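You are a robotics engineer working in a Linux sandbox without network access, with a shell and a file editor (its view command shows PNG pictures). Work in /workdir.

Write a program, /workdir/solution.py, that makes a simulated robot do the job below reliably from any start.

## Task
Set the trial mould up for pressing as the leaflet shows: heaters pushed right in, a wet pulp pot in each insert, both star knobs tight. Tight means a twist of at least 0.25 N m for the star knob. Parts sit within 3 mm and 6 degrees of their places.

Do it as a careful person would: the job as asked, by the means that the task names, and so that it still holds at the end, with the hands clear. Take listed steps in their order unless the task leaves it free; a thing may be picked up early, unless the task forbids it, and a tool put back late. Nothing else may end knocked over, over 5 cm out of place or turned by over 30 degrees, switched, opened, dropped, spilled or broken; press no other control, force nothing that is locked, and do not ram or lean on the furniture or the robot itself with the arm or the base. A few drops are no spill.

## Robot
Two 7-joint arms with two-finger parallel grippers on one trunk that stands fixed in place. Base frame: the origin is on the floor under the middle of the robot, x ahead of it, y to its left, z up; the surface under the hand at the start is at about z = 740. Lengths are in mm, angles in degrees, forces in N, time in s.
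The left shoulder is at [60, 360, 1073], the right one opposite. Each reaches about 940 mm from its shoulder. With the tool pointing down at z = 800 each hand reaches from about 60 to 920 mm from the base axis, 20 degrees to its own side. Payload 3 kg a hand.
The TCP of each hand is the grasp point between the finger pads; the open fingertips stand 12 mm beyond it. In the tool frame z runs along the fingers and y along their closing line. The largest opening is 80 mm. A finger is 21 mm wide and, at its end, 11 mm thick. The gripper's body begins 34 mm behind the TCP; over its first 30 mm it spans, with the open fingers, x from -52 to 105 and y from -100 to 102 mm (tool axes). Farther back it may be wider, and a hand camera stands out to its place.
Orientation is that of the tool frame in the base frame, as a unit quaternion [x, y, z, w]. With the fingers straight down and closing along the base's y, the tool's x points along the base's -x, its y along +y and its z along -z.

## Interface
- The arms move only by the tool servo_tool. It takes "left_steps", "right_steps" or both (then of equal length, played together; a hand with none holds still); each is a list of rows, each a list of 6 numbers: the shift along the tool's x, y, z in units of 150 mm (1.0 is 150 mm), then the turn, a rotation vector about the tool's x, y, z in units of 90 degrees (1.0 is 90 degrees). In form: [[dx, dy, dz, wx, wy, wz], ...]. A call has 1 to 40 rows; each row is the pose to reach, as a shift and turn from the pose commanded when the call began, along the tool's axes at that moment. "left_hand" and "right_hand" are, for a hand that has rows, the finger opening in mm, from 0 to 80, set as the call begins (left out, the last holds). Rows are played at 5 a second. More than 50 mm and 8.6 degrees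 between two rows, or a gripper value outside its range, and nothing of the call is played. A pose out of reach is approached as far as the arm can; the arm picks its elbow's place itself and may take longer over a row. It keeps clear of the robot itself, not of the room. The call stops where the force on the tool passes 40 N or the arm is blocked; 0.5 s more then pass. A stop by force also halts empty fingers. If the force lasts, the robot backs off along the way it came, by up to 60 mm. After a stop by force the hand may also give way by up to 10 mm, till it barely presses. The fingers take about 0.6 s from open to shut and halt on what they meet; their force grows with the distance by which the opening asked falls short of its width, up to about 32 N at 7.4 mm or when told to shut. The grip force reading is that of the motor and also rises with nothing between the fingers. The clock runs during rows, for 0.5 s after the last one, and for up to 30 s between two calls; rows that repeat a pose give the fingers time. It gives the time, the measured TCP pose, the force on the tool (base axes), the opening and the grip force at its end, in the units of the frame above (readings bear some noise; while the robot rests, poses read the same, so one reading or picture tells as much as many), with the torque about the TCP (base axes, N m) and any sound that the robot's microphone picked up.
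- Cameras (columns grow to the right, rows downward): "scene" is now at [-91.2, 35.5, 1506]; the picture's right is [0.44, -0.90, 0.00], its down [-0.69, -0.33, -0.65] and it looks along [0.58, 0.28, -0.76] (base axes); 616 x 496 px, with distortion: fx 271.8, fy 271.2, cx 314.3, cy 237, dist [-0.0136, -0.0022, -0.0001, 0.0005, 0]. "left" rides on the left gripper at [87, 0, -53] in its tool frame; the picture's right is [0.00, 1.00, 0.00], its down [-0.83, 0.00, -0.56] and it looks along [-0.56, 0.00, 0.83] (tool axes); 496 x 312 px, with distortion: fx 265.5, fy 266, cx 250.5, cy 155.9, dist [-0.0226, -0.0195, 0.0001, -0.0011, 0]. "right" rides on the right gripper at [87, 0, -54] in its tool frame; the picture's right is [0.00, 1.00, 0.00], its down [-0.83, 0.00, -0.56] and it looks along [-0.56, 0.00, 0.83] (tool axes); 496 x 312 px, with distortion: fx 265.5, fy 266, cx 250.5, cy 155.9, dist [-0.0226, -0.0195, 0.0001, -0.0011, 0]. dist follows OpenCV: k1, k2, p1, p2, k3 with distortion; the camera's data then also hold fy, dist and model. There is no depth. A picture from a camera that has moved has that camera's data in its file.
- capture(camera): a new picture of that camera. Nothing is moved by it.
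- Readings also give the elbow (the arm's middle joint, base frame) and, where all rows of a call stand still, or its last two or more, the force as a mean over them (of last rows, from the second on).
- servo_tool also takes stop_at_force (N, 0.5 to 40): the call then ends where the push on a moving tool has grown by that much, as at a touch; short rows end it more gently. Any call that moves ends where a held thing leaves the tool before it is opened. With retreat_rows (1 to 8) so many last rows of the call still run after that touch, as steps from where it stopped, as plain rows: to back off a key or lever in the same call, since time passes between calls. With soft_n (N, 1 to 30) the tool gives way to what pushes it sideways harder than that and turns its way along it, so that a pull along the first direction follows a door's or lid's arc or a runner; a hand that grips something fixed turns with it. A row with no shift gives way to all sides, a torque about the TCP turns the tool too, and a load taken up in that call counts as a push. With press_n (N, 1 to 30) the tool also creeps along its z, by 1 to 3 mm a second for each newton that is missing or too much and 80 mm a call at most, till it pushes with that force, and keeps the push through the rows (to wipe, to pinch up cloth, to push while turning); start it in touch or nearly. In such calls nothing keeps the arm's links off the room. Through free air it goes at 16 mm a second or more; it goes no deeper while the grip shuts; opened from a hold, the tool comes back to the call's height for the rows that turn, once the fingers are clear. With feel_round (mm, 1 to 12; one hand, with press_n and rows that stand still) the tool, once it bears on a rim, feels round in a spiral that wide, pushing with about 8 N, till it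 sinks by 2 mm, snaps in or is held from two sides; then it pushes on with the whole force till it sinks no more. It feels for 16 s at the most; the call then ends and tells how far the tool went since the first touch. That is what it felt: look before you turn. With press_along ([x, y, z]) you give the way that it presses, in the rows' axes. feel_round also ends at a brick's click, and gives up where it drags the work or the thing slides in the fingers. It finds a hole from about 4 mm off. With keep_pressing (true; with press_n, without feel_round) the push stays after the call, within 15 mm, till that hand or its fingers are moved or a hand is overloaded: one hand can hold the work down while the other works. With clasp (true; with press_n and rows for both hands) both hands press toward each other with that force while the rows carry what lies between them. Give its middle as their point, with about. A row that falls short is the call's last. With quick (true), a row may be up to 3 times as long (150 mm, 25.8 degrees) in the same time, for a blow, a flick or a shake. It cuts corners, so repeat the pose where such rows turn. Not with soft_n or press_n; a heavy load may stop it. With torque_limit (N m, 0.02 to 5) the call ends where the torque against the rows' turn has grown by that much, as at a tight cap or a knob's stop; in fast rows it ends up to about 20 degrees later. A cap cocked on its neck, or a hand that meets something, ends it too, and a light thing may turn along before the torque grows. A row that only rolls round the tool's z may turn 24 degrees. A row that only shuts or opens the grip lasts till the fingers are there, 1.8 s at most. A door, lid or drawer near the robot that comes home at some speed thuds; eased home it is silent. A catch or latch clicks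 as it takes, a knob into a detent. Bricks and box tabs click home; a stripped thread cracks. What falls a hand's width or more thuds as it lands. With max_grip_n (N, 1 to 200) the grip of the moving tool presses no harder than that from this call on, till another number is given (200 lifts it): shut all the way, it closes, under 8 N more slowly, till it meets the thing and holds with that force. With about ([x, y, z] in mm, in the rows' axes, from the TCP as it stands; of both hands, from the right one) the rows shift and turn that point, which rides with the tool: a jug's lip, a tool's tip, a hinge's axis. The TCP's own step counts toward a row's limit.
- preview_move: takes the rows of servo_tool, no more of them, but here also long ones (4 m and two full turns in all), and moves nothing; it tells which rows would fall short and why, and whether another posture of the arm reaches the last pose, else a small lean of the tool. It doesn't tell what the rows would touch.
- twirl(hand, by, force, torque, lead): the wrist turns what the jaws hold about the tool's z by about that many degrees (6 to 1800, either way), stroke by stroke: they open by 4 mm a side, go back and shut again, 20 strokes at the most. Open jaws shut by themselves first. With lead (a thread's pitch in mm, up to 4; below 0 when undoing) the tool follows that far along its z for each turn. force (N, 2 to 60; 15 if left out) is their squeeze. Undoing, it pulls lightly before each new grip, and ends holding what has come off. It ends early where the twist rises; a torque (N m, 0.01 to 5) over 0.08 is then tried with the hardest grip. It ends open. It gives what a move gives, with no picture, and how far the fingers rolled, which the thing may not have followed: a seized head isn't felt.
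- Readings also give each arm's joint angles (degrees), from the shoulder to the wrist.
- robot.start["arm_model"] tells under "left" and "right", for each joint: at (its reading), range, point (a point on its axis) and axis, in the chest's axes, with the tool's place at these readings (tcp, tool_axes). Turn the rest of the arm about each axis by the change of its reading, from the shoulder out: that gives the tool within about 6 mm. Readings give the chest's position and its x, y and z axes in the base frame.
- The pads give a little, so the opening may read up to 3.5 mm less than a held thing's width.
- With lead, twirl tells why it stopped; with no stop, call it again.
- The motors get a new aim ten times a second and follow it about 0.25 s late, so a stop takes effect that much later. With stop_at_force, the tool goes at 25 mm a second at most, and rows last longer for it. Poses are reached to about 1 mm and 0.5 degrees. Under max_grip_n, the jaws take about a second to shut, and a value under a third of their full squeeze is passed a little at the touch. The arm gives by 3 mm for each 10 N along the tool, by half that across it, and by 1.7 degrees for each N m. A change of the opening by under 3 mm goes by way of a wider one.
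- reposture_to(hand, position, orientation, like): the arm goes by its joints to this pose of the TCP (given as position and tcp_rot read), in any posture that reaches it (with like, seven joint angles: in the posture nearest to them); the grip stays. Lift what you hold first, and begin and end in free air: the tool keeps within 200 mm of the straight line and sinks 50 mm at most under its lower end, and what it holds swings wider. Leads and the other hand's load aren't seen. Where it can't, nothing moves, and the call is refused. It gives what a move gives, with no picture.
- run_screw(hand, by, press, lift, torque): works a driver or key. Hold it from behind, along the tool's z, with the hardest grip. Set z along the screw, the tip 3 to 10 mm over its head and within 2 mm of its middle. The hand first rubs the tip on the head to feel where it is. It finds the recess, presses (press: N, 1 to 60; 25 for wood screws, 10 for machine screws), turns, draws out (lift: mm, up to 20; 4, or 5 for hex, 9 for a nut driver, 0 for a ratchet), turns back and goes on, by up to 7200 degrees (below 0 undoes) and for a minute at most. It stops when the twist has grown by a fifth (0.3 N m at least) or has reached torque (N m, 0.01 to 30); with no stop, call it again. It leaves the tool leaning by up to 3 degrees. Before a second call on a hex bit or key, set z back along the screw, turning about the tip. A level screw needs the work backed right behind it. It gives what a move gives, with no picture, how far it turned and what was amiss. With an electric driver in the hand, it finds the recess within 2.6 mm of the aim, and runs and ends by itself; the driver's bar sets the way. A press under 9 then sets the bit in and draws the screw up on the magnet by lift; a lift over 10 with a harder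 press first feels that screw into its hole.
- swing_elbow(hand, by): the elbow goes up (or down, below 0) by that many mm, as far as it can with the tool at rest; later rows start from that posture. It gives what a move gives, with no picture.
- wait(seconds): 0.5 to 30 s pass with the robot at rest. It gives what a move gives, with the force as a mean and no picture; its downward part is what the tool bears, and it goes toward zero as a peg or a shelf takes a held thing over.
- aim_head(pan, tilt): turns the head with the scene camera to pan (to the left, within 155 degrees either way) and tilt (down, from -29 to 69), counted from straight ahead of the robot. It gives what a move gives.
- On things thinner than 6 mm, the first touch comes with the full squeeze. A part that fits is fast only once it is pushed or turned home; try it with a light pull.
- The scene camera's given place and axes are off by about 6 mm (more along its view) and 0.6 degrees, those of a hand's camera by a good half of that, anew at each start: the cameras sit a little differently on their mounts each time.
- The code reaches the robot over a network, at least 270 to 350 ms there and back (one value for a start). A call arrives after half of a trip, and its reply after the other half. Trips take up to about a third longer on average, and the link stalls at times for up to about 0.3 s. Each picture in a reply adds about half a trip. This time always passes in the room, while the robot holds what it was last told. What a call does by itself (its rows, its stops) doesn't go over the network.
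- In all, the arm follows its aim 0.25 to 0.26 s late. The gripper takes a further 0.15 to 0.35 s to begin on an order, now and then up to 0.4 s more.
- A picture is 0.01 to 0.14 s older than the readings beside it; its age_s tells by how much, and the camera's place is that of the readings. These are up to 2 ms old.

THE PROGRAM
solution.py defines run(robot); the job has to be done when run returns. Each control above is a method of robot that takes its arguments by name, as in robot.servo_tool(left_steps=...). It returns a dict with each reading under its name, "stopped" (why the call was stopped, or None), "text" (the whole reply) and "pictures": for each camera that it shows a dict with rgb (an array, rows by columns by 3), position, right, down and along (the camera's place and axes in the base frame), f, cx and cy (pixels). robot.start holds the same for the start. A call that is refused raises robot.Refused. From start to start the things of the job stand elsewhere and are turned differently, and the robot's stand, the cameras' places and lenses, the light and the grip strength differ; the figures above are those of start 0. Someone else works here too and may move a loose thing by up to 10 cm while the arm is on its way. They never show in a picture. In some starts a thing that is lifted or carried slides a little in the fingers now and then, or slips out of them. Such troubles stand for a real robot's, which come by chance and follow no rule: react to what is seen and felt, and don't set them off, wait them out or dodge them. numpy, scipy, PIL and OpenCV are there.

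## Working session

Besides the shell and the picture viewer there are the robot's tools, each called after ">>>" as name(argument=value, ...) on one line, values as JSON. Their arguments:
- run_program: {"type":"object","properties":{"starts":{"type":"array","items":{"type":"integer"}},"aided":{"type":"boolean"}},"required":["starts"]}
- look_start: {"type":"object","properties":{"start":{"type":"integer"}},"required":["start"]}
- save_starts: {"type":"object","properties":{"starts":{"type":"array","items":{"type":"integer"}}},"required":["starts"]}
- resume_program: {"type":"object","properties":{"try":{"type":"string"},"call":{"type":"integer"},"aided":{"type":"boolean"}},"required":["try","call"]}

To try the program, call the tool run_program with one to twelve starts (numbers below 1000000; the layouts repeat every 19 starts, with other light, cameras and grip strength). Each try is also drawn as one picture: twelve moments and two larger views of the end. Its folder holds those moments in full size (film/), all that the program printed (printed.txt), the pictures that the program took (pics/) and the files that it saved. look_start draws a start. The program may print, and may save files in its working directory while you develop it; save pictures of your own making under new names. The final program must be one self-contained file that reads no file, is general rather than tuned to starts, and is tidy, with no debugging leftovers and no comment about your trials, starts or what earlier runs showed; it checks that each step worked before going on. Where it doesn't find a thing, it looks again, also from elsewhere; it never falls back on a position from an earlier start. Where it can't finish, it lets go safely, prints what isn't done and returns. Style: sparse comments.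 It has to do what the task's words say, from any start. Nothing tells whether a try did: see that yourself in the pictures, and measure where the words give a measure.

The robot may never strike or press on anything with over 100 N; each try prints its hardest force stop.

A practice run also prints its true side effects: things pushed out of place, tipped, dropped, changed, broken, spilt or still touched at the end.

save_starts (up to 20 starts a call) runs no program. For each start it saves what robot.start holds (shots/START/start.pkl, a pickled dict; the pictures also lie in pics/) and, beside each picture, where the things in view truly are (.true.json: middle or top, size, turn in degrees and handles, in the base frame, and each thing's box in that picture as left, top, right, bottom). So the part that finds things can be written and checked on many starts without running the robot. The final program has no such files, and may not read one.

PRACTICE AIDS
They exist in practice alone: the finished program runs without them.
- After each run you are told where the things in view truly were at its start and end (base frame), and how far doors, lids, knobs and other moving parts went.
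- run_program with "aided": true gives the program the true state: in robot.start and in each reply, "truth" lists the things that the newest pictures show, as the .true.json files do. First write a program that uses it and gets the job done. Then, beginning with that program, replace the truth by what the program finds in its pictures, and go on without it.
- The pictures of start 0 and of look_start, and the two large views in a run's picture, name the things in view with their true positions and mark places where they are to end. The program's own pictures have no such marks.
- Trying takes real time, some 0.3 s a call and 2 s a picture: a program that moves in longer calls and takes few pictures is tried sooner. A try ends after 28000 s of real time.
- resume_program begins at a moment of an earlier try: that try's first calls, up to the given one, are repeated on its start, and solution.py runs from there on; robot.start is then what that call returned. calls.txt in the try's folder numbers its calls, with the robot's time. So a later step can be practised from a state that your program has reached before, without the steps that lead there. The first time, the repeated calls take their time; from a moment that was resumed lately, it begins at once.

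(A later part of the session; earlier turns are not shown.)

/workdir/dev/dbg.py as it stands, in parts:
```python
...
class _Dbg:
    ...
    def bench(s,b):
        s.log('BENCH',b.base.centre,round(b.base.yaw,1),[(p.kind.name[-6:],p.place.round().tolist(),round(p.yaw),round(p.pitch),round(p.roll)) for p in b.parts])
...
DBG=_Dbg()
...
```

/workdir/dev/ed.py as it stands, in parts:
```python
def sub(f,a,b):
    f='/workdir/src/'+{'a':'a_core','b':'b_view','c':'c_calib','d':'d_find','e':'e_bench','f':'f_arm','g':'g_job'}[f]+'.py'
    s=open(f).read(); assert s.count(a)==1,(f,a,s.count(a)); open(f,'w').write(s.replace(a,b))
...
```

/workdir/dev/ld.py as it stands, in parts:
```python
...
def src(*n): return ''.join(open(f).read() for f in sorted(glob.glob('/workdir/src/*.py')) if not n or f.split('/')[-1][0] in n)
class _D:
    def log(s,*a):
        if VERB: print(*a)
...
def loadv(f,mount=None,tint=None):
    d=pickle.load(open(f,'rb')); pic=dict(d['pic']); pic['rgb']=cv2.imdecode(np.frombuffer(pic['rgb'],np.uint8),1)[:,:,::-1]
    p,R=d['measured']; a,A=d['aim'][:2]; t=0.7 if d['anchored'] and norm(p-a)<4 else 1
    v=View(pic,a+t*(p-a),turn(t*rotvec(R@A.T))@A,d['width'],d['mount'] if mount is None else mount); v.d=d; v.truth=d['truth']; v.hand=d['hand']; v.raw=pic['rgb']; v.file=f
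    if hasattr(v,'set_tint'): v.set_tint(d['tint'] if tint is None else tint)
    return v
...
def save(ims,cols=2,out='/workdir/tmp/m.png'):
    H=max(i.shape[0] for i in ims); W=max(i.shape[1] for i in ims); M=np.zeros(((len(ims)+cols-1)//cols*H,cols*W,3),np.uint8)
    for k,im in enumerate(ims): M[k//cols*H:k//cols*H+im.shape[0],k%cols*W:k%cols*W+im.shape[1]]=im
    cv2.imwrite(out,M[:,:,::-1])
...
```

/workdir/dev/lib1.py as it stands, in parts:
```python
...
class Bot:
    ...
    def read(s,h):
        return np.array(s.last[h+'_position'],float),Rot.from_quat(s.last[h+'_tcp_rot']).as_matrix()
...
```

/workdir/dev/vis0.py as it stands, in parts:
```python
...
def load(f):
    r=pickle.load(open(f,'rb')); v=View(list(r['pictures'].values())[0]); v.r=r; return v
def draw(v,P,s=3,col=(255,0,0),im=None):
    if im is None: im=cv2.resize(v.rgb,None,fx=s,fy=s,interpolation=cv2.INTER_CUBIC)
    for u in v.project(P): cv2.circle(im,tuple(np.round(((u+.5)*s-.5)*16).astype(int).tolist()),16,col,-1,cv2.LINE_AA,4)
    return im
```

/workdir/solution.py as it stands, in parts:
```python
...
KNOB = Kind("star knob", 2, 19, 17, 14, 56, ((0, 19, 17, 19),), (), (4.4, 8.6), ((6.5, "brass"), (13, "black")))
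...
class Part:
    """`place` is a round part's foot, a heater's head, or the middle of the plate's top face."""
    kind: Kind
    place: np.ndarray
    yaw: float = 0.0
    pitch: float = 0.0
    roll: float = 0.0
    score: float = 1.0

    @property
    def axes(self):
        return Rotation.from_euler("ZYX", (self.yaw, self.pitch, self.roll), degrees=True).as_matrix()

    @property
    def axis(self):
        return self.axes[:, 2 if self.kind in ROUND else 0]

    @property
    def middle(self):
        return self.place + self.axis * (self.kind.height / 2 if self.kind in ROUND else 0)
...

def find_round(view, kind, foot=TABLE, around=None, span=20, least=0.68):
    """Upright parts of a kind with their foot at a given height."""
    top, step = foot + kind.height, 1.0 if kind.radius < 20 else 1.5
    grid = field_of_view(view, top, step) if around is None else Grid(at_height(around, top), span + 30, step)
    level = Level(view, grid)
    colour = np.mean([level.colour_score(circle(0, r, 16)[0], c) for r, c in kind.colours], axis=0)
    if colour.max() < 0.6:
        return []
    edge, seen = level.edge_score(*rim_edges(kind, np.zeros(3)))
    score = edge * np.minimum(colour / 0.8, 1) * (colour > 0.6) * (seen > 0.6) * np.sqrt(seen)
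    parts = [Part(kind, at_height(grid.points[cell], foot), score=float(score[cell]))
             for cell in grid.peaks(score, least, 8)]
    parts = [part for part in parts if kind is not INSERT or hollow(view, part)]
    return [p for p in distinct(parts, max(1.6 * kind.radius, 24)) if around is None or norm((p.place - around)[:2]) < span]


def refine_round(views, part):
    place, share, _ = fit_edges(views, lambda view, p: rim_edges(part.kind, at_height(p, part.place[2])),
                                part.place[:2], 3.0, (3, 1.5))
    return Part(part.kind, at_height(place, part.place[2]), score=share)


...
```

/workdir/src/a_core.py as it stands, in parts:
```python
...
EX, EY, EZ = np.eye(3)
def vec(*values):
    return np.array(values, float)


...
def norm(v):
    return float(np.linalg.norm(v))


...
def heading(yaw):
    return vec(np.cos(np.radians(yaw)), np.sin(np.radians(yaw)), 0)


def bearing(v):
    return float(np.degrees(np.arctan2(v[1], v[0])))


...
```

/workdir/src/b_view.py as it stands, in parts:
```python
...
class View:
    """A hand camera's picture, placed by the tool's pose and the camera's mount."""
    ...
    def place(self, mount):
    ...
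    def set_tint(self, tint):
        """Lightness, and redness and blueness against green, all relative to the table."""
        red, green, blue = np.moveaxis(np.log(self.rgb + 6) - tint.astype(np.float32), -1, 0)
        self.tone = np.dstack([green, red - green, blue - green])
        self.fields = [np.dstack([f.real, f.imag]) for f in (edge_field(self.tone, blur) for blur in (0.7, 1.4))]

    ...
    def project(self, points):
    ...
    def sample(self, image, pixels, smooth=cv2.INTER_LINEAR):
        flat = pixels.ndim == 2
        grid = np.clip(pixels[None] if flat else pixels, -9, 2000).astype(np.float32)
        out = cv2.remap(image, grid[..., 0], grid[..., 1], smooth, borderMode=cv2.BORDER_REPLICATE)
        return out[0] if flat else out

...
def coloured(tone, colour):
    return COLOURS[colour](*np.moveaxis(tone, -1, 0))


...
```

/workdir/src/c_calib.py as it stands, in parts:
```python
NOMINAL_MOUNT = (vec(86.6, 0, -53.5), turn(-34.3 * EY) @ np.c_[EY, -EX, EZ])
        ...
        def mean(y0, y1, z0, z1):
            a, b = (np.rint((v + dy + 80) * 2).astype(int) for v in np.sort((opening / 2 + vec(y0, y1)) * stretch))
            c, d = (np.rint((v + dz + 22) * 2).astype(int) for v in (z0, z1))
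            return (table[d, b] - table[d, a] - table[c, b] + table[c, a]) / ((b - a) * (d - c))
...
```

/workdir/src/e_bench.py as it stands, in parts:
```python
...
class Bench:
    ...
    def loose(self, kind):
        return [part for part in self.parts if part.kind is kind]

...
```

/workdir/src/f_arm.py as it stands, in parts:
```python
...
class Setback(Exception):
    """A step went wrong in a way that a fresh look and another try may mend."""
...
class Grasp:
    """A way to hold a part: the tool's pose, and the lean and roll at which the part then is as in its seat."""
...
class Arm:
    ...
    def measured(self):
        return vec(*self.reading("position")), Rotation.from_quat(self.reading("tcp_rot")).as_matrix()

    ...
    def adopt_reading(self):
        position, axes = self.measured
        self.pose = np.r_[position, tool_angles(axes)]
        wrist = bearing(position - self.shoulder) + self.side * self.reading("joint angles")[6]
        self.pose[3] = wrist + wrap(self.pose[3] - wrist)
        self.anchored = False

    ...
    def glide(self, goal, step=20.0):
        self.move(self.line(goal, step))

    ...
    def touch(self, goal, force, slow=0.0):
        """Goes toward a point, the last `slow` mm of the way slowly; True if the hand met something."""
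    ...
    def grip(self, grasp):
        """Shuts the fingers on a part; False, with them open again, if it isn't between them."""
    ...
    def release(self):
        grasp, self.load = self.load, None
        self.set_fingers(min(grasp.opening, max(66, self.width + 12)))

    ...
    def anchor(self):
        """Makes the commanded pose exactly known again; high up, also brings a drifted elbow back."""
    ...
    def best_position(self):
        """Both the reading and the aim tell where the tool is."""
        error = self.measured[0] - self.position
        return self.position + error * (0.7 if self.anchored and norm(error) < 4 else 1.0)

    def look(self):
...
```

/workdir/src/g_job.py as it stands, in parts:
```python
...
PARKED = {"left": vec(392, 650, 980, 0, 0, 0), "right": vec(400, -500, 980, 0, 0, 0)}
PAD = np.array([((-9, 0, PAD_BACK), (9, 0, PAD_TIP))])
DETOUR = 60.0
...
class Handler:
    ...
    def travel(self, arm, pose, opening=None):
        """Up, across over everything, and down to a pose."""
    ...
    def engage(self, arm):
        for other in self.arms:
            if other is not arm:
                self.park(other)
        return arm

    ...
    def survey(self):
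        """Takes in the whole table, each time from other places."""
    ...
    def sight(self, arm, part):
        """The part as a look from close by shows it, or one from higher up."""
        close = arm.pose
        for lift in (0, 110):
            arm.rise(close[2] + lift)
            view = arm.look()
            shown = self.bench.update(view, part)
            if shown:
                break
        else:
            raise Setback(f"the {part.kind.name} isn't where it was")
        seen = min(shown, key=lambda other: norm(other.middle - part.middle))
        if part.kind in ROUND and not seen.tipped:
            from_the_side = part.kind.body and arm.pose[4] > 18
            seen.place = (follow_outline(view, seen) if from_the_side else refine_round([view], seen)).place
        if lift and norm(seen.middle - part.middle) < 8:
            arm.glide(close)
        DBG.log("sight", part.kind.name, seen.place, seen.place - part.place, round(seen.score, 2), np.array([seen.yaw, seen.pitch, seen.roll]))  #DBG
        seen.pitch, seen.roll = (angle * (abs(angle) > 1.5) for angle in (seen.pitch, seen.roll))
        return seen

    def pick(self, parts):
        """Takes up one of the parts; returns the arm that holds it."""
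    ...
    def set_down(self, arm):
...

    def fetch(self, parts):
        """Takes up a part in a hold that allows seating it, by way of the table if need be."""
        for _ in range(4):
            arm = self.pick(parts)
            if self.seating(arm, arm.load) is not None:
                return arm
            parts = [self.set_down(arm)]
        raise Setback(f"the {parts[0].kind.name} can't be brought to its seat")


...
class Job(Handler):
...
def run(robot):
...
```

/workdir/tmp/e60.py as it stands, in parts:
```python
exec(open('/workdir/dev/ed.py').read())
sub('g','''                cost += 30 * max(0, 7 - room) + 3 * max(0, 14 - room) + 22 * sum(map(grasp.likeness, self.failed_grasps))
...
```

```bash
cd /workdir && cat src/b_view.py; ls dev; cat dev/build.py dev/ed.py; cat dev/ex32.py
```

```text
# ---------------------------------------------------------------- pictures

def edge_field(tone, blur):
    """Edge strength (0 to 1) and doubled gradient angle, as complex numbers."""
    down, across = np.gradient(cv2.GaussianBlur(tone, (0, 0), blur), axis=(0, 1))
    field = ((down + 1j * across) ** 2).sum(-1)
    return (field / (np.abs(field) + 0.03 ** 2)).astype(np.complex64)


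class View:
    """A hand camera's picture, placed by the tool's pose and the camera's mount."""

    def __init__(self, picture, tcp, axes, opening, mount):
        self.rgb = cv2.GaussianBlur(picture["rgb"].astype(np.float32), (0, 0), 0.5)
        self.height, self.width = self.rgb.shape[:2]
        self.focal = vec(picture["f"], picture.get("fy", picture["f"]))
        self.middle = vec(picture["cx"], picture["cy"])
        self.dist = picture.get("dist", [0.0] * 5)
        self.tcp, self.tool, self.opening = tcp, axes, opening
        self.place(mount)

    def place(self, mount):
        self.eye = self.tcp + self.tool @ mount[0]
        self.axes = self.tool @ mount[1]
        self.clear = np.ones((self.height, self.width), np.uint8)
        for side in (-1, 1):
            for inner, outer, back, front in ((0, 16, -14, 13), (4, 29, -36, -8)):
                box = corners((-11.5, side * (self.opening / 2 + inner - 1), back),
                              (11.5, side * (self.opening / 2 + outer), front))
                self.paint(self.clear, self.tcp + box @ self.tool.T)

    def set_tint(self, tint):
        """Lightness, and redness and blueness against green, all relative to the table."""
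        red, green, blue = np.moveaxis(np.log(self.rgb + 6) - tint.astype(np.float32), -1, 0)
        self.tone = np.dstack([green, red - green, blue - green])
        self.fields = [np.dstack([f.real, f.imag]) for f in (edge_field(self.tone, blur) for blur in (0.7, 1.4))]

    def support(self, points, tangents):
        """How well the picture's edges run along a model's (1 at best), and the share in sight."""
        pixels = self.project(points)
        du, dv = (self.project(points + 0.2 * tangents) - pixels).T
        doubled = 2 * np.arctan2(du, dv)
        field = self.fields[norm(points[0] - self.eye) < 190]
        agreement = -(self.sample(field, pixels) * np.c_[np.cos(doubled), np.sin(doubled)]).sum(1)
        facing = tangents.any(1)
        seen = self.sees(points) & facing
        return agreement[seen].sum() / max(seen.sum(), 1), seen.sum() / max(facing.sum(), 1)

    def paint(self, mask, solid):
        """Clears the mask where the hull of some points is, as far as it lies before the camera."""
        depth = (solid - self.eye)[:, None] @ self.axes[:, 2:] - 10
        ahead = depth.ravel() > 0
        before, behind = solid[ahead, None], solid[~ahead]
        cuts = before + (behind - before) * depth[ahead] / (depth[ahead] - depth[~ahead, 0])
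        if ahead.any():
            pixels = self.project(np.vstack([solid[ahead], *cuts]))
            cv2.fillConvexPoly(mask, cv2.convexHull(pixels.astype(np.int32)), 0)

    def project(self, points):
        q = (points - self.eye) @ self.axes
        depth = np.maximum(q[..., 2], 1.0)
        x, y = q[..., 0] / depth, q[..., 1] / depth
        k1, k2, p1, p2, k3 = self.dist
        damping = 1.6 / np.maximum(x * x + y * y, 1.6)  # The lens model holds only within the picture.
        r2 = (x * x + y * y) * damping
        gain = 1 + r2 * (k1 + r2 * (k2 + r2 * k3)) + 2 * damping * (p2 * x + p1 * y)
        return np.stack([x * gain + p2 * r2, y * gain + p1 * r2], -1) * self.focal + self.middle

    def ray(self, pixel):
        matrix = np.array([[self.focal[0], 0, self.middle[0]], [0, self.focal[1], self.middle[1]], [0, 0, 1]])
        x, y = cv2.undistortPoints(vec(*pixel).reshape(1, 1, 2), matrix, vec(*self.dist)).ravel()
        return self.axes @ vec(x, y, 1)

    def on_level(self, pixel, z):
        ray = self.ray(pixel)
        return self.eye + ray * (z - self.eye[2]) / min(ray[2], -1e-3)

    def sample(self, image, pixels, smooth=cv2.INTER_LINEAR):
        flat = pixels.ndim == 2
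        grid = np.clip(pixels[None] if flat else pixels, -9, 2000).astype(np.float32)
        out = cv2.remap(image, grid[..., 0], grid[..., 1], smooth, borderMode=cv2.BORDER_REPLICATE)
        return out[0] if flat else out

    def sees(self, points, mask=None):
        pixels = self.project(points)
        inside = (pixels > 2).all(-1) & (pixels < (self.width - 3, self.height - 3)).all(-1)
        return inside & (self.sample(self.clear if mask is None else mask, pixels, cv2.INTER_NEAREST) > 0)

    def colour(self, points):
        return self.sample(self.rgb, self.project(points))

    def edges(self, points, tangents, reach):
        """The picture's edges within `reach` pixels of model edges: places, normals, validity."""
        pixels = self.project(points)
        along = self.project(points + 0.2 * tangents) - pixels
        along /= np.linalg.norm(along, axis=1, keepdims=True) + 1e-9
        normal = np.c_[-along[:, 1], along[:, 0]]
        offsets = np.arange(-reach - 1, reach + 1.01, 0.25)
        line = pixels[:, None] + offsets[:, None] * normal[:, None]
        profile = sum(self.sample(self.rgb, line + k * along[:, None], cv2.INTER_CUBIC) for k in (-0.7, 0, 0.7)) / 3
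        slope = np.linalg.norm(profile[:, 4:] - profile[:, :-4], axis=2)
        offsets = offsets[2:-2]
        peaks = (slope[:, 1:-1] >= slope[:, :-2]) & (slope[:, 1:-1] > slope[:, 2:])
        score = slope[:, 1:-1] * peaks * np.exp(-0.5 * (offsets[1:-1] / reach) ** 2)
        rows, best = np.arange(len(points)), score.argmax(1) + 1
        before, peak, after = slope[rows, best - 1], slope[rows, best], slope[rows, best + 1]
        shift = offsets[best] + 0.125 * (before - after) / np.minimum(before - 2 * peak + after, -1e-6)
        return pixels + shift[:, None] * normal, normal, score.max(1) > 5


def fit_edges(views, model, guess, spread, reaches=(4, 2, 1.5), masks=None):
    """Moves a model's edges onto the pictures' edges.

    model(view, parameters) gives points and tangents (zero where hidden); spread is the guess's uncertainty.
    Returns the parameters, the share of the visible edges that fit, and their number."""
    guess = vec(*guess)
    best, share, count = guess, 0.0, 0
    for reach in reaches:
        matches, visible = [], 0
        for i, view in enumerate(views):
            points, tangents = model(view, best)
            found, normal, valid = view.edges(points, tangents, reach)
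            seen = view.sees(points, masks and masks[i]) & tangents.any(1)
            visible += seen.sum()
            matches.append((view, valid & seen, found[valid & seen], normal[valid & seen]))
        if sum(len(m[2]) for m in matches) < 6:
            return best, 0.0, 0

        def misfit(p):
            return np.concatenate([((view.project(model(view, p)[0][used]) - found) * normal).sum(1)
                                   for view, used, found, normal in matches])

        def cost(p):
            error, scale = misfit(p), 0.3 * reach
            robust = np.sign(error) * scale * np.sqrt(np.log1p((error / scale) ** 2))
            return np.r_[robust, (p - guess) / spread]

        best = guess + least_squares(lambda d: cost(guess + d), best - guess, max_nfev=15).x
        count = int((np.abs(misfit(best)) < 1.0).sum())
        share = count / visible
    return best, share, count


def table_tint(views):
    points = Grid(vec(560, 250, TABLE), (180, 420), 8).points
    tones = np.log(np.vstack([view.colour(points)[view.sees(points)] for view in views]) + 6)
    return np.median(tones - tones[:, 1:2], axis=0) + np.median(tones[:, 1])


COLOURS = {
    "table": lambda light, red, blue: (abs(red + blue) < 0.10) & (abs(red - blue) < 0.08),
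    "brass": lambda light, red, blue: (red - blue > 0.33) & (blue < -0.14) | (light > 0.55) & (blue < -0.06) & (red > -0.05),
    "pulp": lambda light, red, blue: (abs(red - 0.17) < 0.07) & (abs(blue) < 0.045) & (light > -0.4),
    "beige": lambda light, red, blue: (abs(red - 0.17) < 0.08) & (abs(red - blue - 0.23) < 0.08),
    "blue": lambda light, red, blue: (blue > 0.2) & (blue - red > 0.3),
    "green": lambda light, red, blue: (red < -0.17) & (blue < -0.12),
    "red": lambda light, red, blue: (red > 0.33) & (blue > -0.1),
    "pale": lambda light, red, blue: ((abs(red - 0.13) < 0.09) & (abs(blue - 0.08) < 0.1) & (red + blue > 0.11)
                                      & (light > -0.35)),
    "steel": lambda light, red, blue: (abs(red - 0.11) < 0.09) & (blue > 0.03) & (blue < 0.2) & (red - blue < 0.07),
    "black": lambda light, red, blue: (light < -0.2) & (red + blue > 0.07) & (abs(red - blue) < 0.25),
}


def coloured(tone, colour):
    return COLOURS[colour](*np.moveaxis(tone, -1, 0))


class Grid:
    """Level raster, with x along its rows and y along its columns."""

    def __init__(self, centre, half, step):
        self.step = step
        x, y = (c + np.arange(-h, h + 1e-6, step) for c, h in zip(centre, np.broadcast_to(half, 2)))
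        self.points = np.stack(np.broadcast_arrays(x[:, None], y[None], centre[2]), -1).astype(float)

    def total(self, field, offsets, weights=None):
        """At each cell, the weighted sum of a field over a pattern of offsets."""
        cells = np.rint(offsets[:, :2] / self.step).astype(int)
        rim = np.abs(cells).max()
        padded = np.pad(field, rim)
        rows, columns = field.shape
        out = np.zeros_like(field)
        for k, (i, j) in enumerate(cells + rim):
            part = padded[i:i + rows, j:j + columns]
            out += part if weights is None else part * weights[k]
        return out

    def peaks(self, score, least, apart):
        size = 2 * int(apart / self.step) + 1
        cells = np.argwhere((score >= least) & (score == ndimage.maximum_filter(score, size)))
        return sorted(map(tuple, cells), key=lambda cell: -score[cell])


class Level:
    """A picture laid out on a level plane, where patterns of edges and colours are sought."""

    def __init__(self, view, grid):
        self.grid = grid
        self.seen = view.sees(grid.points).astype(np.float32)
        self.tone = view.sample(view.tone, view.project(grid.points))
        self.edge = self.seen * edge_field(self.tone, 0.9)

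    def blank(self, view, solid):
        """Leaves out what a known solid covers."""
        mask = np.ones_like(view.clear)
        view.paint(mask, solid)
        outside = view.sees(self.grid.points, mask)
        self.seen *= outside
        self.edge *= outside

    def edge_score(self, points, tangents):
        """How well edges run along the pattern (1 at best), and the share of it in sight."""
        weights = (-(tangents[:, 0] - 1j * tangents[:, 1]) ** 2).astype(np.complex64)
        seen = self.grid.total(self.seen, points)
        return self.grid.total(self.edge, points, weights).real / np.maximum(seen, 1), seen / len(points)

    def colour_score(self, points, colour):
        hits = self.grid.total(coloured(self.tone, colour) * self.seen, points)
        return hits / np.maximum(self.grid.total(self.seen, points), 1)


build.py
dbg.py
ed.py
ex1.py
ex10.py
ex11.py
ex12.py
ex13.py
ex14.py
ex15.py
ex16.py
ex17.py
ex18.py
ex19.py
ex2.py
ex20.py
ex21.py
ex22.py
ex23.py
ex24.py
ex25.py
ex26.py
ex27.py
ex28.py
ex29.py
ex3.py
ex30.py
ex31.py
ex32.py
ex4.py
ex5.py
ex6.py
ex7.py
ex8.py
ex9.py
ld.py
lg.py
lgl.py
lib0.py
lib1.py
mont.py
pr.py
show.py
st.py
vis0.py
import glob,sys,re
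final='final' in sys.argv
text=''.join(open(f).read() for f in sorted(glob.glob('/workdir/src/*.py')))
extra=[a for a in sys.argv[1:] if a.endswith('.py')]
if final:
    text=''.join(l for l in text.splitlines(True) if '#DBG' not in l)
else:
    text+='\n'+open('/workdir/dev/dbg.py').read()+''.join(open(e).read() for e in extra)
open('/workdir/solution.py','w').write(text.rstrip()+'\n')
compile(text,'solution.py','exec')
def sub(f,a,b):
    f='/workdir/src/'+{'a':'a_core','b':'b_view','c':'c_calib','d':'d_find','e':'e_bench','f':'f_arm','g':'g_job'}[f]+'.py'
    s=open(f).read(); assert s.count(a)==1,(f,a,s.count(a)); open(f,'w').write(s.replace(a,b))
def cut(f,a,b,new=''):
    f='/workdir/src/'+{'a':'a_core','b':'b_view','c':'c_calib','d':'d_find','e':'e_bench','f':'f_arm','g':'g_job'}[f]+'.py'
    s=open(f).read(); assert s.count(a)==1,(f,a,s.count(a)); i=s.index(a); j=s.index(b,i+len(a)) if b else len(s); open(f,'w').write(s[:i]+new+s[j:])
def knobtruth(job,arm,tag):
    arm.look()
    k=[t for t in DBG.truth if 'knob' in t['name'] and t['centre'][2]>800 and abs(t['centre'][1]-arm.pose[1])<100]
    extra=[l[:200] for l in arm.reply['text'].split('\n') if l and not l.startswith(('left_','right_','chest','head','clock','left joints','right joints','stops so far'))]
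    print(tag,round(DBG.clock),'hand',arm.measured[0].round(1),arm.reading('contact_force'),[(t['centre'],t['tilt']) for t in k],extra if 'feel' in tag else '',flush=True)
def run(robot):
    job = Job(robot); job.survey()
    rng=np.random.default_rng(int(robot.start['right_position'][1]*10)%1000)
    for seat,delta in zip(SEATS[KNOB],(3,-3.5)):
        arm=job.handier_arm(job.base.point(*seat))
        if seat[1]>0: job.base.fitted.append((KNOB,SEATS[KNOB][0]))
        grip=Arm.grip
        def g(self,grasp):
            self.glide(self.position+delta*self.axes[:,0]); ok=grip(self,grasp)
            self.load.pose[:3]-=delta*self.axes[:,0]; return ok
        Arm.grip=g
        arm,home=job.present(KNOB); Arm.grip=grip
        print('delta',delta,'post',job.base.point(*seat).round(1))
        for off in (-delta*-1,delta*0.4,-delta*0.6,0):
            h=shifted(home,off*arm.axes[:,0])
            arm.glide(shifted(h,16*EZ)); arm.touch(h,4,slow=16); knobtruth(job,arm,f'touch {off}')
            arm.play([arm.pose]*4,press_n=8,feel_round=6); knobtruth(job,arm,'  feel')
            if off: arm.rise(arm.pose[2]+8)
        arm.release(); knobtruth(job,arm,'open')
        pose=np.r_[at_height(job.base.point(*seat),arm.pose[2]),arm.pose[3:]]; arm.glide(pose)
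        for by in (240,480):
            arm.twirl(by,15); knobtruth(job,arm,f'tw{by}')
        arm.rise(900)
```

```bash
cd /workdir && cat dev/dbg.py dev/ld.py dev/ex30.py; ls runs | tail -50 | tr '\n' ' '; cat runs/060_start1018/pics/382_left.json; python3 - <<'E'
import pickle
s=pickle.load(open('/workdir/shots/0/start.pkl','rb'))
for j in s['arm_model']['left']['joints'] if isinstance(s['arm_model']['left'],dict) and 'joints' in s['arm_model']['left'] else [s['arm_model']['left']]: print(j)
E
sed -n 1,56p src/c_calib.py
```

```text
import pickle, time
class _Dbg:
    def __init__(s): s.n=0; s.truth=None; s.quiet=False; s.budget=24
    def log(s,*a):
        with open('log.txt','a') as f: print(*a,file=f)
    def move(s,a):
        r=a.reply; p,R=a.measured; s.clock=r['clock']
        extra=[l[:110] for l in r['text'].split('\n') if l and not l.startswith(('left_','right_','chest','head','clock','left joints','right joints','stops so far'))]
        import sys
        f=sys._getframe(2); names=[]
        while f and len(names)<4 and f.f_code.co_name!='run': names.append(f.f_code.co_name); f=f.f_back
        s.log(f"  M {r['clock']:.1f} {a.name[0]} {'<'.join(names)} aim",np.round(a.position,1),f"{a.pose[3]:.0f} {a.pose[4]:.0f} {a.pose[5]:.0f} d",np.round(p-a.position,1),'r',np.round(rotvec(R@a.axes.T),1),'F',a.reading('contact_force'),'T',a.reading('wrist_torque'),'w',a.width,a.reading('gripper_force'),'J',np.round(a.reading('joint angles')).astype(int).tolist(),extra or '')
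    def picture(s,a,r):
        s.n+=1; s.truth=r.get('truth')
        pic=dict(r['pictures'][a.name]); pic['rgb']=cv2.imencode('.png',pic['rgb'][:,:,::-1])[1].tobytes()
        pickle.dump(dict(pic=pic,truth=s.truth,hand=a.name,aim=(a.position,a.axes,a.pose[3],a.pose[4]),anchored=a.anchored,measured=a.measured,width=a.width,mount=a.mount,tint=a.tint,load=a.load and a.load.part.kind.name,clock=a.reply['clock']),open(f'v{s.n:03d}.pkl','wb'))
        s.log(f"  P v{s.n:03d}",*[f"{t['name'][-6:]} {t['centre']} y{t['yaw']:.0f} t{t['tilt']}" for t in (s.truth or []) if norm((vec(*t['centre'])-a.position)[:2])<45])
    def bench(s,b):
        s.log('BENCH',b.base.centre,round(b.base.yaw,1),[(p.kind.name[-6:],p.place.round().tolist(),round(p.yaw),round(p.pitch),round(p.roll)) for p in b.parts])
    def setback(s,e):
        s.log("SETBACK",e); print(f"  at {s.clock:.0f}", "grasp failed"*isinstance(e,str)); s.budget-=1
        if s.budget<0: raise RuntimeError('dev budget')
DBG=_Dbg()
np.set_printoptions(precision=2,suppress=True,linewidth=200)
import pickle,sys,glob,time
def src(*n): return ''.join(open(f).read() for f in sorted(glob.glob('/workdir/src/*.py')) if not n or f.split('/')[-1][0] in n)
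class _D:
    def log(s,*a):
        if VERB: print(*a)
VERB=False
DBG=_D()
def loadv(f,mount=None,tint=None):
    d=pickle.load(open(f,'rb')); pic=dict(d['pic']); pic['rgb']=cv2.imdecode(np.frombuffer(pic['rgb'],np.uint8),1)[:,:,::-1]
    p,R=d['measured']; a,A=d['aim'][:2]; t=0.7 if d['anchored'] and norm(p-a)<4 else 1
    v=View(pic,a+t*(p-a),turn(t*rotvec(R@A.T))@A,d['width'],d['mount'] if mount is None else mount); v.d=d; v.truth=d['truth']; v.hand=d['hand']; v.raw=pic['rgb']; v.file=f
    if hasattr(v,'set_tint'): v.set_tint(d['tint'] if tint is None else tint)
    return v
def draw(v,P,s=3,col=(255,0,0),im=None):
    if im is None: im=cv2.resize(np.ascontiguousarray(v.raw),None,fx=s,fy=s,interpolation=cv2.INTER_CUBIC)
    for u in v.project(P): cv2.circle(im,tuple(np.round((np.clip(u,-99,999)+.5)*s*16-8).astype(int).tolist()),16,col,-1,cv2.LINE_AA,4)
    return im
def save(ims,cols=2,out='/workdir/tmp/m.png'):
    H=max(i.shape[0] for i in ims); W=max(i.shape[1] for i in ims); M=np.zeros(((len(ims)+cols-1)//cols*H,cols*W,3),np.uint8)
    for k,im in enumerate(ims): M[k//cols*H:k//cols*H+im.shape[0],k%cols*W:k%cols*W+im.shape[1]]=im
    cv2.imwrite(out,M[:,:,::-1])
def survey(run,n=12):
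    V=[loadv(f,NOMINAL_MOUNT) for f in sorted(glob.glob(f'/workdir/runs/{run}/v*.pkl'))[:n]]
    for h in('left','right'):
        W=[v for v in V if v.hand==h]; m=calibrate(W)
        for v in W: v.place(m)
        t=table_tint(W)
        for v in W: v.set_tint(t); v.mount=m; v.tint=t
    T=[]
    for v in V:
        for t in v.truth or []:
            if not any(t['name']==u['name'] and norm(vec(*t['centre'])-u['centre'])<6 for u in T): T.append(t)
    return V,T
def cached(run):
    import os
    f=f'/workdir/tmp/sv_{run}.pkl'
    if not os.path.exists(f): pickle.dump(survey(run),open(f,'wb'))
    return pickle.load(open(f,'rb'))

import os, sys
_rng=np.random.default_rng(int(abs(hash(os.getcwd()))%1000) if False else None)
_DROPS=set(_rng.choice([3,4,5,6,7,8,9,10,11,13,14],4,replace=False).tolist())
_travel=Handler.travel
def _t(self,arm,pose,opening=None):
    n=len(self.base.fitted) if self.base else -1
    if arm.load and n in _DROPS and sys._getframe(1).f_code.co_name=='present':
        _DROPS.discard(n)
        arm.anchor(); pose=arm.unwound(pose)
        boxes = hand_boxes(arm.width, arm.load.solid, shut=True)
        route = self.bench.route(arm.pose, pose, boxes, 18)
        over=[i for i,p in enumerate(route) if abs(self.base.local(p[:3])[0])<58 and abs(self.base.local(p[:3])[1])<136]
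        k=over[int(_rng.integers(0,min(len(over),5)))]
        arm.move(arm.line(route[0], 25) + list(route[1:k+1]))
        kind,arm.load=arm.load.part.kind,None
        print('DROP',kind.name,self.base.local(arm.position).round())
        arm.play([route[min(k+i,len(route)-1)] for i in (0,1,2)],80)
        raise Setback('dropped on purpose')
    return _travel(self,arm,pose,opening)
Handler.travel=_t
052_start90 052_start92 052_start93 052_start94 053_start102 053_start103 053_start107 053_start113 054_start13 054_start14 054_start16 054_start4 054_start7 054_start8 055_start12 055_start3 055_start6 056_start12 056_start3 057_start118 057_start121 057_start122 057_start127 057_start128 057_start132 058_start134 058_start141 058_start148 058_start151 059_start153 059_start154 059_start157 059_start160 059_start161 059_start164 059_start165 059_start168 059_start169 060_start1007 060_start1010 060_start1011 060_start1013 060_start1014 060_start1015 060_start1017 060_start1018 060_start1019 060_start1021 060_start1022 060_start1025 {"position": [532.2, -173.2, 856.6], "right": [0.9391, -0.3438, 0.0001], "down": [-0.2851, -0.7787, 0.5589], "along": [-0.1921, -0.5248, -0.8293], "f": 265.5, "cx": 250.5, "cy": 155.9, "fy": 266.0, "dist": [-0.0226, -0.0195, 0.0001, -0.0011, 0], "model": "radial", "age_s": 0.048}NOMINAL_MOUNT = (vec(86.6, 0, -53.5), turn(-34.3 * EY) @ np.c_[EY, -EX, EZ])
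PAD_FACE, PAD_TIP, PAD_BACK, PAD_OUTER, FINGER_OUTER = 9.0, 10.5, -4.7, 9.4, 14.4


def finger_edges(opening, extra):
    edges = []
    for side in (-1, 1):
        def point(out, z):
            return PAD_FACE, side * (opening / 2 + extra + out), z
        edges += [segment(point(PAD_OUTER, PAD_BACK + 3), point(PAD_OUTER, PAD_TIP - 2), 8),
                  segment(point(FINGER_OUTER, PAD_BACK + 3), point(FINGER_OUTER, PAD_TIP - 2), 5),
                  segment(point(2.5, PAD_TIP), point(PAD_OUTER - 1, PAD_TIP), 7),
                  segment(point(6.5, PAD_BACK), point(PAD_OUTER - 1, PAD_BACK), 3)]
    return join(edges)


def rough_camera_shift(views):
    """Slides a pattern of dark pads and light fingers over the pictures."""
    y, z = np.meshgrid(np.arange(-80, 80.1, 0.5), np.arange(-22, 32.1, 0.5))
    plane = np.stack([np.full_like(y, PAD_FACE), y, z], -1)
    sums = [cv2.integral(np.log(view.colour(view.tcp + plane @ view.tool.T).mean(-1) + 10)) for view in views]
    dy, dz = np.meshgrid(np.arange(-11, 11.1, 0.5), np.arange(-13, 13.1, 0.5))

    def contrast(table, opening, stretch):
        def mean(y0, y1, z0, z1):
            a, b = (np.rint((v + dy + 80) * 2).astype(int) for v in np.sort((opening / 2 + vec(y0, y1)) * stretch))
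            c, d = (np.rint((v + dz + 22) * 2).astype(int) for v in (z0, z1))
            return (table[d, b] - table[d, a] - table[c, b] + table[c, a]) / ((b - a) * (d - c))
        low, high = PAD_BACK, PAD_TIP
        return (2 * (mean(10, 14, low + 1, high - 1) - mean(6, 9.5, low + 1, high - 1))
                + mean(7, 9.5, low - 3, low - 0.5) - mean(7, 9.5, low + 0.5, low + 3)
                + np.maximum(mean(2, 9, high + 0.5, high + 3) - mean(2, 9, high - 3, high - 0.5), 0))

    scales = np.arange(0.88, 1.121, 0.01)
    scores = np.array([sum(contrast(table, view.opening, side * scale) for view, table in zip(views, sums)
                           for side in (-1, 1)) for scale in scales])
    k, row, column = np.unravel_index(scores.argmax(), scores.shape)
    pad = vec(PAD_FACE, 0, (PAD_TIP + PAD_BACK) / 2)
    return (pad - NOMINAL_MOUNT[0]) - (pad + vec(0, dy[row, column], dz[row, column]) - NOMINAL_MOUNT[0]) / scales[k]


def calibrate(views):
    """The camera's true mount, from the fingers in pictures placed with the nominal one."""
    place, axes = NOMINAL_MOUNT

    def model(view, p):
        points, tangents = finger_edges(view.opening, p[6])
        back = turn(p[3:6])
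        return view.tcp + (place + (points - place - p[:3]) @ back) @ view.tool.T, tangents @ back @ view.tool.T

    p, share, _ = fit_edges(views, model, np.r_[rough_camera_shift(views), 0, 0, 0, 0],
                            vec(3, 3, 3, 0.3, 0.3, 0.3, 0.1), (3, 2, 1.5), [np.ones_like(v.clear) for v in views])
    DBG.log("calib", p, share)  #DBG
    return (place + p[:3], turn(p[3:6]) @ axes) if share > 0.6 else None

Traceback (most recent call last):
  File "<stdin>", line 3, in <module>
KeyError: 'arm_model'
```

```bash
cd /workdir && cat > dev/inv.py <<'E'
exec(open('/workdir/dev/ld.py').read()); exec(src('a','b','c','d'))
import json,re
from multiprocessing import Pool
def cue(view,knob):
    toward=heading(bearing(view.eye-knob.place))
    def dark(z,r,side):
        a=np.radians(np.linspace(-45,45,13))[:,None]
        p=knob.place+z*EZ+side*r*(np.cos(a)*toward+np.sin(a)*np.cross(EZ,toward))
        t=view.sample(view.tone,view.project(p))
        return coloured(t,'black').mean()
    return dark(1.5,15,1),dark(17,14,-1)
def one(run):
    out=[]
    try: log=open(run+'/log.txt').read().split('\n')
    except: return out
    last=None
    for l in log:
        if l.startswith('  P v'): last=l.split()[1]
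        m=re.match(r'sight star knob \[ *(\S+) +(\S+) +(\S+?) *\]',l)
        if m and last:
            try: v=loadv(f'{run}/{last}.pkl')
            except Exception as e: continue
            k=Part(KNOB,vec(*map(float,m.groups())))
            tr=[t for t in v.truth or [] if 'knob' in t['name'] and norm((vec(*t['centre'])-k.place)[:2])<10]
            out.append((run.split('/')[-1],last,np.round(cue(v,k),2),[t['tilt'] for t in tr],round(np.degrees(np.arctan2(norm((v.eye-k.place)[:2]),v.eye[2]-757))),round(norm(v.eye-k.place))))
    return out
if __name__=='__main__':
    runs=[r for r in sorted(glob.glob('/workdir/runs/0*')) if int(r.split('/')[-1][:3])>=35]
    R=sum(Pool(4).map(one,runs),[])
    print(len(R))
    d=np.array([r[2][0]-r[2][1] for r in R]); print(np.histogram(d,np.arange(-1.05,1.1,.1))[0])
    for r in R:
        if r[2][0]-r[2][1]>-0.55: print(r)
    for n in ('343_right','382_left','429_left','431_left','441_left','484_left','486_left','488_left','532_left','534_left','579_left','581_left'):
        f='/workdir/runs/060_start1018/pics/'+n
        pic=json.load(open(f+'.json')); pic['rgb']=cv2.imread(f+'.png')[:,:,::-1]
        C=np.c_[pic['right'],pic['down'],pic['along']]; A=C@NOMINAL_MOUNT[1].T; p=vec(*pic['position'])-A@NOMINAL_MOUNT[0]
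        v=View(pic,p,A,56,NOMINAL_MOUNT)
        t=np.log(v.rgb[:150].reshape(-1,3)+6); v.set_tint(np.median(t-t[:,1:2],axis=0)+np.median(t[:,1]))
        for k in find_round(v,KNOB):
            k=refine_round([v],k); print(n,k.place.round(),np.round(cue(v,k),2),round(np.degrees(np.arctan2(norm((v.eye-k.place)[:2]),v.eye[2]-757))),round(norm(v.eye-k.place)))
E
python3 dev/inv.py
```

```text
106
[28 26 38  4  4  3  0  1  1  0  0  0  0  0  0  0  0  1  0  0  0]
('040_start58', 'v102', array([0.69, 1.  ]), [180], 22, 238)
('040_start58', 'v103', array([0.69, 0.  ]), [180], 40, 143)
('040_start58', 'v104', array([0.38, 0.62]), [180], 41, 141)
('046_start76', 'v064', array([0.31, 0.85]), [0], 42, 144)
('058_start134', 'v105', array([0.46, 1.  ]), [0], 43, 139)
('059_start165', 'v080', array([0.46, 1.  ]), [0], 40, 141)
343_right [ 569. -308.  740.] [0.15 1.  ] 41 144
382_left [ 501. -252.  740.] [0.62 0.  ] 40 144
429_left [608. 302. 740.] [0.62 0.  ] 46 154
431_left [606. 303. 740.] [0.69 0.  ] 52 141
441_left [489. 304. 740.] [0.69 0.  ] 41 145
484_left [726. 129. 740.] [0.23 0.  ] 44 305
486_left [725. 129. 740.] [0.08 0.  ] 51 350
488_left [731. 128. 740.] [0.23 0.  ] 41 145
532_left [584. 303. 740.] [1. 1.] 11 231
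534_left [584. 302. 740.] [0.85 0.  ] 40 144
579_left [600. 321. 740.] [1. 1.] 10 231
581_left [598. 321. 740.] [0.77 0.15] 40 142
```

```bash
cd /workdir && cat > dev/inv2.py <<'E'
exec(open('/workdir/dev/inv.py').read().split("if __name__")[0])
def crop(v,k):
    toward=heading(bearing(v.eye-k.place))
    a=np.radians(np.linspace(-45,45,13))[:,None]
    ring=np.cos(a)*toward+np.sin(a)*np.cross(EZ,toward)
    s=4
    im=draw(v,k.place+1.5*EZ+15*ring,s); im=draw(v,k.place+17*EZ-14*ring,s,(0,255,255),im)
    u=(v.project(k.place+9*EZ)*s).astype(int)
    im=np.pad(im,((200,200),(200,200),(0,0)))
    return (255*(im[u[1]:u[1]+400,u[0]:u[0]+400]/255.)**0.6).astype(np.uint8)
ims=[]
for r,n in (('040_start58','v103'),('040_start58','v104'),('046_start76','v064'),('058_start134','v105'),('059_start165','v080')):
    v=loadv(f'/workdir/runs/{r}/{n}.pkl'); k=refine_round([v],min(find_round(v,KNOB)+find_round(v,KNOB,755),key=lambda k:norm(k.place-v.tcp)+10*(k.place[2]-740))); print(k.place,[t for t in v.truth if 'knob' in t['name']])
    ims.append(crop(v,k))
for n in ('343_right','382_left','488_left'):
        f='/workdir/runs/060_start1018/pics/'+n
        pic=json.load(open(f+'.json')); pic['rgb']=cv2.imread(f+'.png')[:,:,::-1]
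        C=np.c_[pic['right'],pic['down'],pic['along']]; A=C@NOMINAL_MOUNT[1].T; p=vec(*pic['position'])-A@NOMINAL_MOUNT[0]
        v=View(pic,p,A,56,NOMINAL_MOUNT); v.raw=pic['rgb']
        t=np.log(v.rgb[:150].reshape(-1,3)+6); v.set_tint(np.median(t-t[:,1:2],axis=0)+np.median(t[:,1]))
        ims.append(crop(v,refine_round([v],find_round(v,KNOB)[0])))
save(ims,4)
E
python3 dev/inv2.py
```

```text
[601.14536222  24.68975967 740.        ] [{'name': 'star knob', 'centre': [602.0, 23.0, 749.0], 'size': [37.0, 37.0, 17.0], 'yaw': 162.0, 'tilt': 180, 'foot_top_z': [740.0, 757.0]}, {'name': 'star knob', 'centre': [605.0, 90.0, 846.0], 'size': [37.0, 37.0, 17.0], 'yaw': -8.0, 'tilt': 0, 'foot_top_z': [838.0, 855.0]}]
[602.18624053  25.470635   740.        ] [{'name': 'star knob', 'centre': [602.0, 23.0, 749.0], 'size': [37.0, 37.0, 17.0], 'yaw': 162.0, 'tilt': 180, 'foot_top_z': [740.0, 757.0]}, {'name': 'star knob', 'centre': [605.0, 90.0, 846.0], 'size': [37.0, 37.0, 17.0], 'yaw': -8.0, 'tilt': 0, 'foot_top_z': [838.0, 855.0]}]
[570.12703723 -82.21517877 740.        ] [{'name': 'star knob', 'centre': [748.0, -56.0, 749.0], 'size': [37.0, 37.0, 17.0], 'yaw': 158.0, 'tilt': 0, 'foot_top_z': [740.0, 757.0]}, {'name': 'star knob', 'centre': [571.0, -83.0, 749.0], 'size': [37.0, 37.0, 17.0], 'yaw': 114.0, 'tilt': 0, 'foot_top_z': [740.0, 757.0]}]
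[ 761.54728477 -157.83650295  740.        ] [{'name': 'star knob', 'centre': [605.0, 90.0, 846.0], 'size': [37.0, 37.0, 17.0], 'yaw': -138.0, 'tilt': 0, 'foot_top_z': [838.0, 855.0]}, {'name': 'star knob', 'centre': [761.0, -157.0, 749.0], 'size': [37.0, 37.0, 17.0], 'yaw': -68.0, 'tilt': 0, 'foot_top_z': [740.0, 757.0]}]
[ 498.23013756 -316.11280044  740.        ] [{'name': 'star knob', 'centre': [497.0, -315.0, 749.0], 'size': [37.0, 37.0, 17.0], 'yaw': -172.0, 'tilt': 0, 'foot_top_z': [740.0, 757.0]}, {'name': 'star knob', 'centre': [704.0, -148.0, 749.0], 'size': [37.0, 37.0, 17.0], 'yaw': 87.0, 'tilt': 0, 'foot_top_z': [740.0, 757.0]}]
```

View /workdir/tmp/m.png

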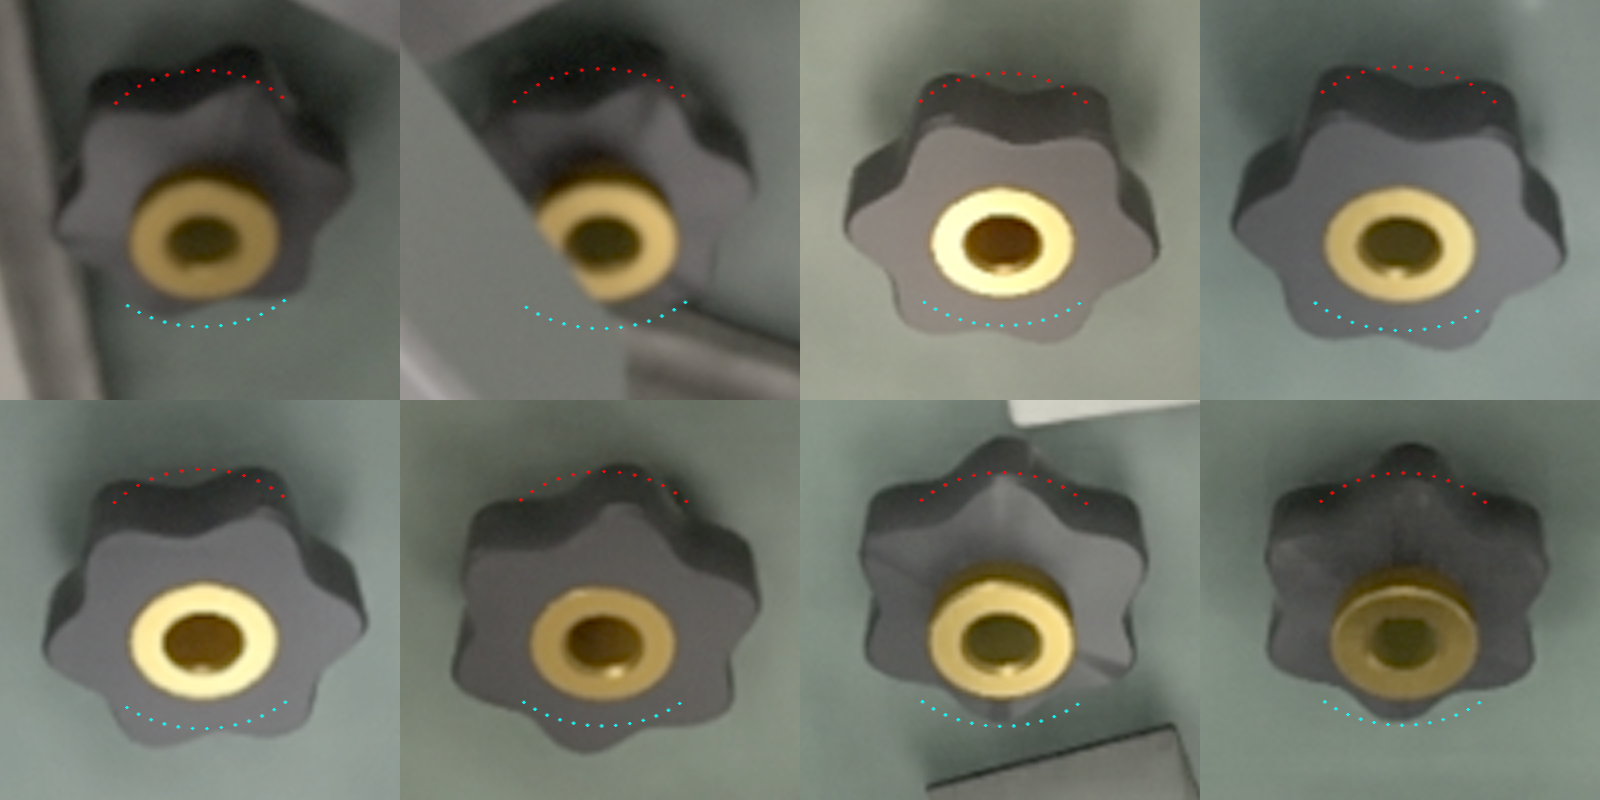

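```bash
cd /workdir && python3 - <<'E'
s=open('dev/inv.py').read()
i=s.index('def cue'); j=s.index('def one')
s=s[:i]+'''def cue(view,knob):
    toward=bearing(view.eye-knob.place)
    out=np.array([heading(toward+a) for a in range(-36,37,9)])
    top=knob.place+17*EZ
    res=[]
    for d in (2,2.5,3):
        wall=view.project(top-d*EZ+8.6*out)
        near,far=(np.median(view.sample(view.tone,p)@(0,1,-1)) for p in (wall,2*view.project(top)-wall))
        res+= [near-far,near]
    return res
'''+s[j:]
s=s.replace("d=np.array([r[2][0]-r[2][1] for r in R]); print(np.histogram(d,np.arange(-1.05,1.1,.1))[0])","d=np.array([r[2] for r in R if r[3]!=[180]]); print(np.percentile(d,[0,5,50,95,100],axis=0).round(2))")
s=s.replace("if r[2][0]-r[2][1]>-0.55","if r[2][2]>0.1 or r[3]==[180]")
open('dev/inv.py','w').write(s)
E
python3 dev/inv.py
```

```text
106
[[-0.02  0.02 -0.01  0.02 -0.01  0.01]
 [ 0.01  0.04  0.    0.03  0.    0.02]
 [ 0.08  0.13  0.03  0.08  0.01  0.05]
 [ 0.16  0.24  0.08  0.16  0.04  0.1 ]
 [ 0.24  0.34  0.13  0.19  0.06  0.12]]
('040_start58', 'v077', array([0.24, 0.34, 0.13, 0.19, 0.06, 0.11]), [0], 39, 145)
('040_start58', 'v097', array([0.2 , 0.29, 0.11, 0.17, 0.05, 0.11]), [0], 41, 145)
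('040_start58', 'v102', array([0.48, 1.  , 0.55, 1.01, 0.61, 1.02]), [180], 22, 238)
('040_start58', 'v103', array([1.31, 1.36, 1.22, 1.23, 1.08, 1.08]), [180], 40, 143)
('040_start58', 'v104', array([1.51, 1.57, 1.4 , 1.44, 1.18, 1.22]), [180], 41, 141)
343_right [ 569. -308.  740.] [0.02 0.11 0.02 0.07 0.02 0.05] 41 144
382_left [ 501. -252.  740.] [1.68 1.74 1.59 1.63 1.41 1.43] 40 144
429_left [608. 302. 740.] [1.32 1.36 1.19 1.2  1.11 1.11] 46 154
431_left [606. 303. 740.] [1.33 1.33 1.21 1.21 1.14 1.14] 52 141
441_left [489. 304. 740.] [1.73 1.84 1.67 1.75 1.47 1.53] 41 145
484_left [726. 129. 740.] [1.03 1.37 1.11 1.36 0.98 1.15] 44 305
486_left [725. 129. 740.] [1.1  1.36 1.11 1.26 0.92 1.  ] 51 350
488_left [731. 128. 740.] [1.4  1.45 1.26 1.27 1.17 1.16] 41 145
532_left [584. 303. 740.] [0.27 0.83 0.28 0.83 0.3  0.8 ] 11 231
534_left [584. 302. 740.] [1.77 1.85 1.65 1.71 1.44 1.48] 40 144
579_left [600. 321. 740.] [0.17 0.86 0.17 0.85 0.17 0.83] 10 231
581_left [598. 321. 740.] [1.44 1.48 1.29 1.3  1.16 1.17] 40 142
```

```bash
cd /workdir && python3 - <<'E'
exec(open('/workdir/dev/ed.py').read())
sub('d','''    score: float = 1.0

    @property
    def axes''','''    score: float = 1.0
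    boss_up: bool = False  # a knob lying on its face

    @property
    def axes''')
sub('d','''def find_round(view,''','''def boss_shows(view, knob):
    """Whether a knob's brass stands proud, as it does on its underside only."""
    top, toward = knob.place + KNOB.height * EZ, bearing(view.eye - knob.place)
    wall = view.project(np.array([top + KNOB.rims[1] * heading(toward + a) - 2.5 * EZ for a in range(-36, 37, 9)]))
    near, far = (np.median(view.sample(view.tone, pixels) @ (0, 1, -1)) for pixels in (wall, 2 * view.project(top) - wall))
    return near - far > 0.5


def find_round(view,''')
sub('g','''        if lift and norm(seen.middle''','''            seen.boss_up = part.kind is KNOB and boss_shows(view, seen)
        if lift and norm(seen.middle''')
sub('g','''PAD = np.array''','''MEETING = vec(440, 0, 1000)
PAD = np.array''')
sub('g','''    def fetch(self, parts):''','''    def hand_over(self, giver):
        """Turns a knob over: the other hand takes it from the far side, with its fingers crosswise."""
        def stance(arm, gap, lean=90):
            return np.r_[MEETING + gap * arm.side * EY, -90 * arm.side, lean, lean / 2]

        grasp = giver.load
        taker = next(arm for arm in self.arms if arm is not giver)
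        self.travel(giver, stance(giver, 140, 0))
        self.travel(taker, stance(taker, 140, 0), KNOB.opening)
        try:
            for arm in giver, taker:
                arm.anchor()
                arm.glide(stance(arm, 50 * (arm is taker)))
            face = giver.best_position() + giver.axes @ grasp.offset
            target = face + (KNOB.height - KNOB.grip) * taker.axes[:, 2]
            taker.glide(target - 30 * taker.axes[:, 2])
            taker.look()  #DBG
            taker.touch(target, 6)
            taker.look()  #DBG
            if norm(taker.position - target) > 4 or not taker.grip(grasp):
                raise Setback("the other hand can't take the star knob")
            taker.load = Grasp(Part(KNOB, -KNOB.grip * EZ), np.zeros(6), 0)
            giver.release()
            taker.look()  #DBG
        finally:
            for lean in (90, 0):
                for arm in sorted(self.arms, key=lambda arm: bool(arm.load)):
                    arm.adopt_reading()
                    arm.glide(stance(arm, 140 - lean, lean))
        return self.engage(taker)

    def fetch(self, parts):''')
sub('g','''            arm = self.pick(parts)
            if self.seating''','''            arm = self.pick(parts)
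            if arm.load.part.boss_up and not arm.load.level:
                arm = self.hand_over(arm)
            if self.seating''')
E
cat > dev/ex33.py <<'E'

def knobs(arm,tag):
    arm.look()
    print(tag,round(DBG.clock),[(t['centre'],t['tilt']) for t in DBG.truth or [] if 'knob' in t['name']],flush=True)
def run(robot):
    job = Job(robot); job.survey()
    arm=job.pick(job.bench.loose(KNOB))
    print('giver',arm.name)
    arm=job.hand_over(arm); knobs(arm,'taken')
    part=job.set_down(arm); knobs(arm,'down')
    arm=job.fetch([part]); knobs(arm,'fetched '+arm.name)
    print(arm.measured[0],arm.width)
    job.set_down(arm); knobs(arm,'down')
E
python3 dev/build.py dev/ex33.py
```

```text
(no output)
```

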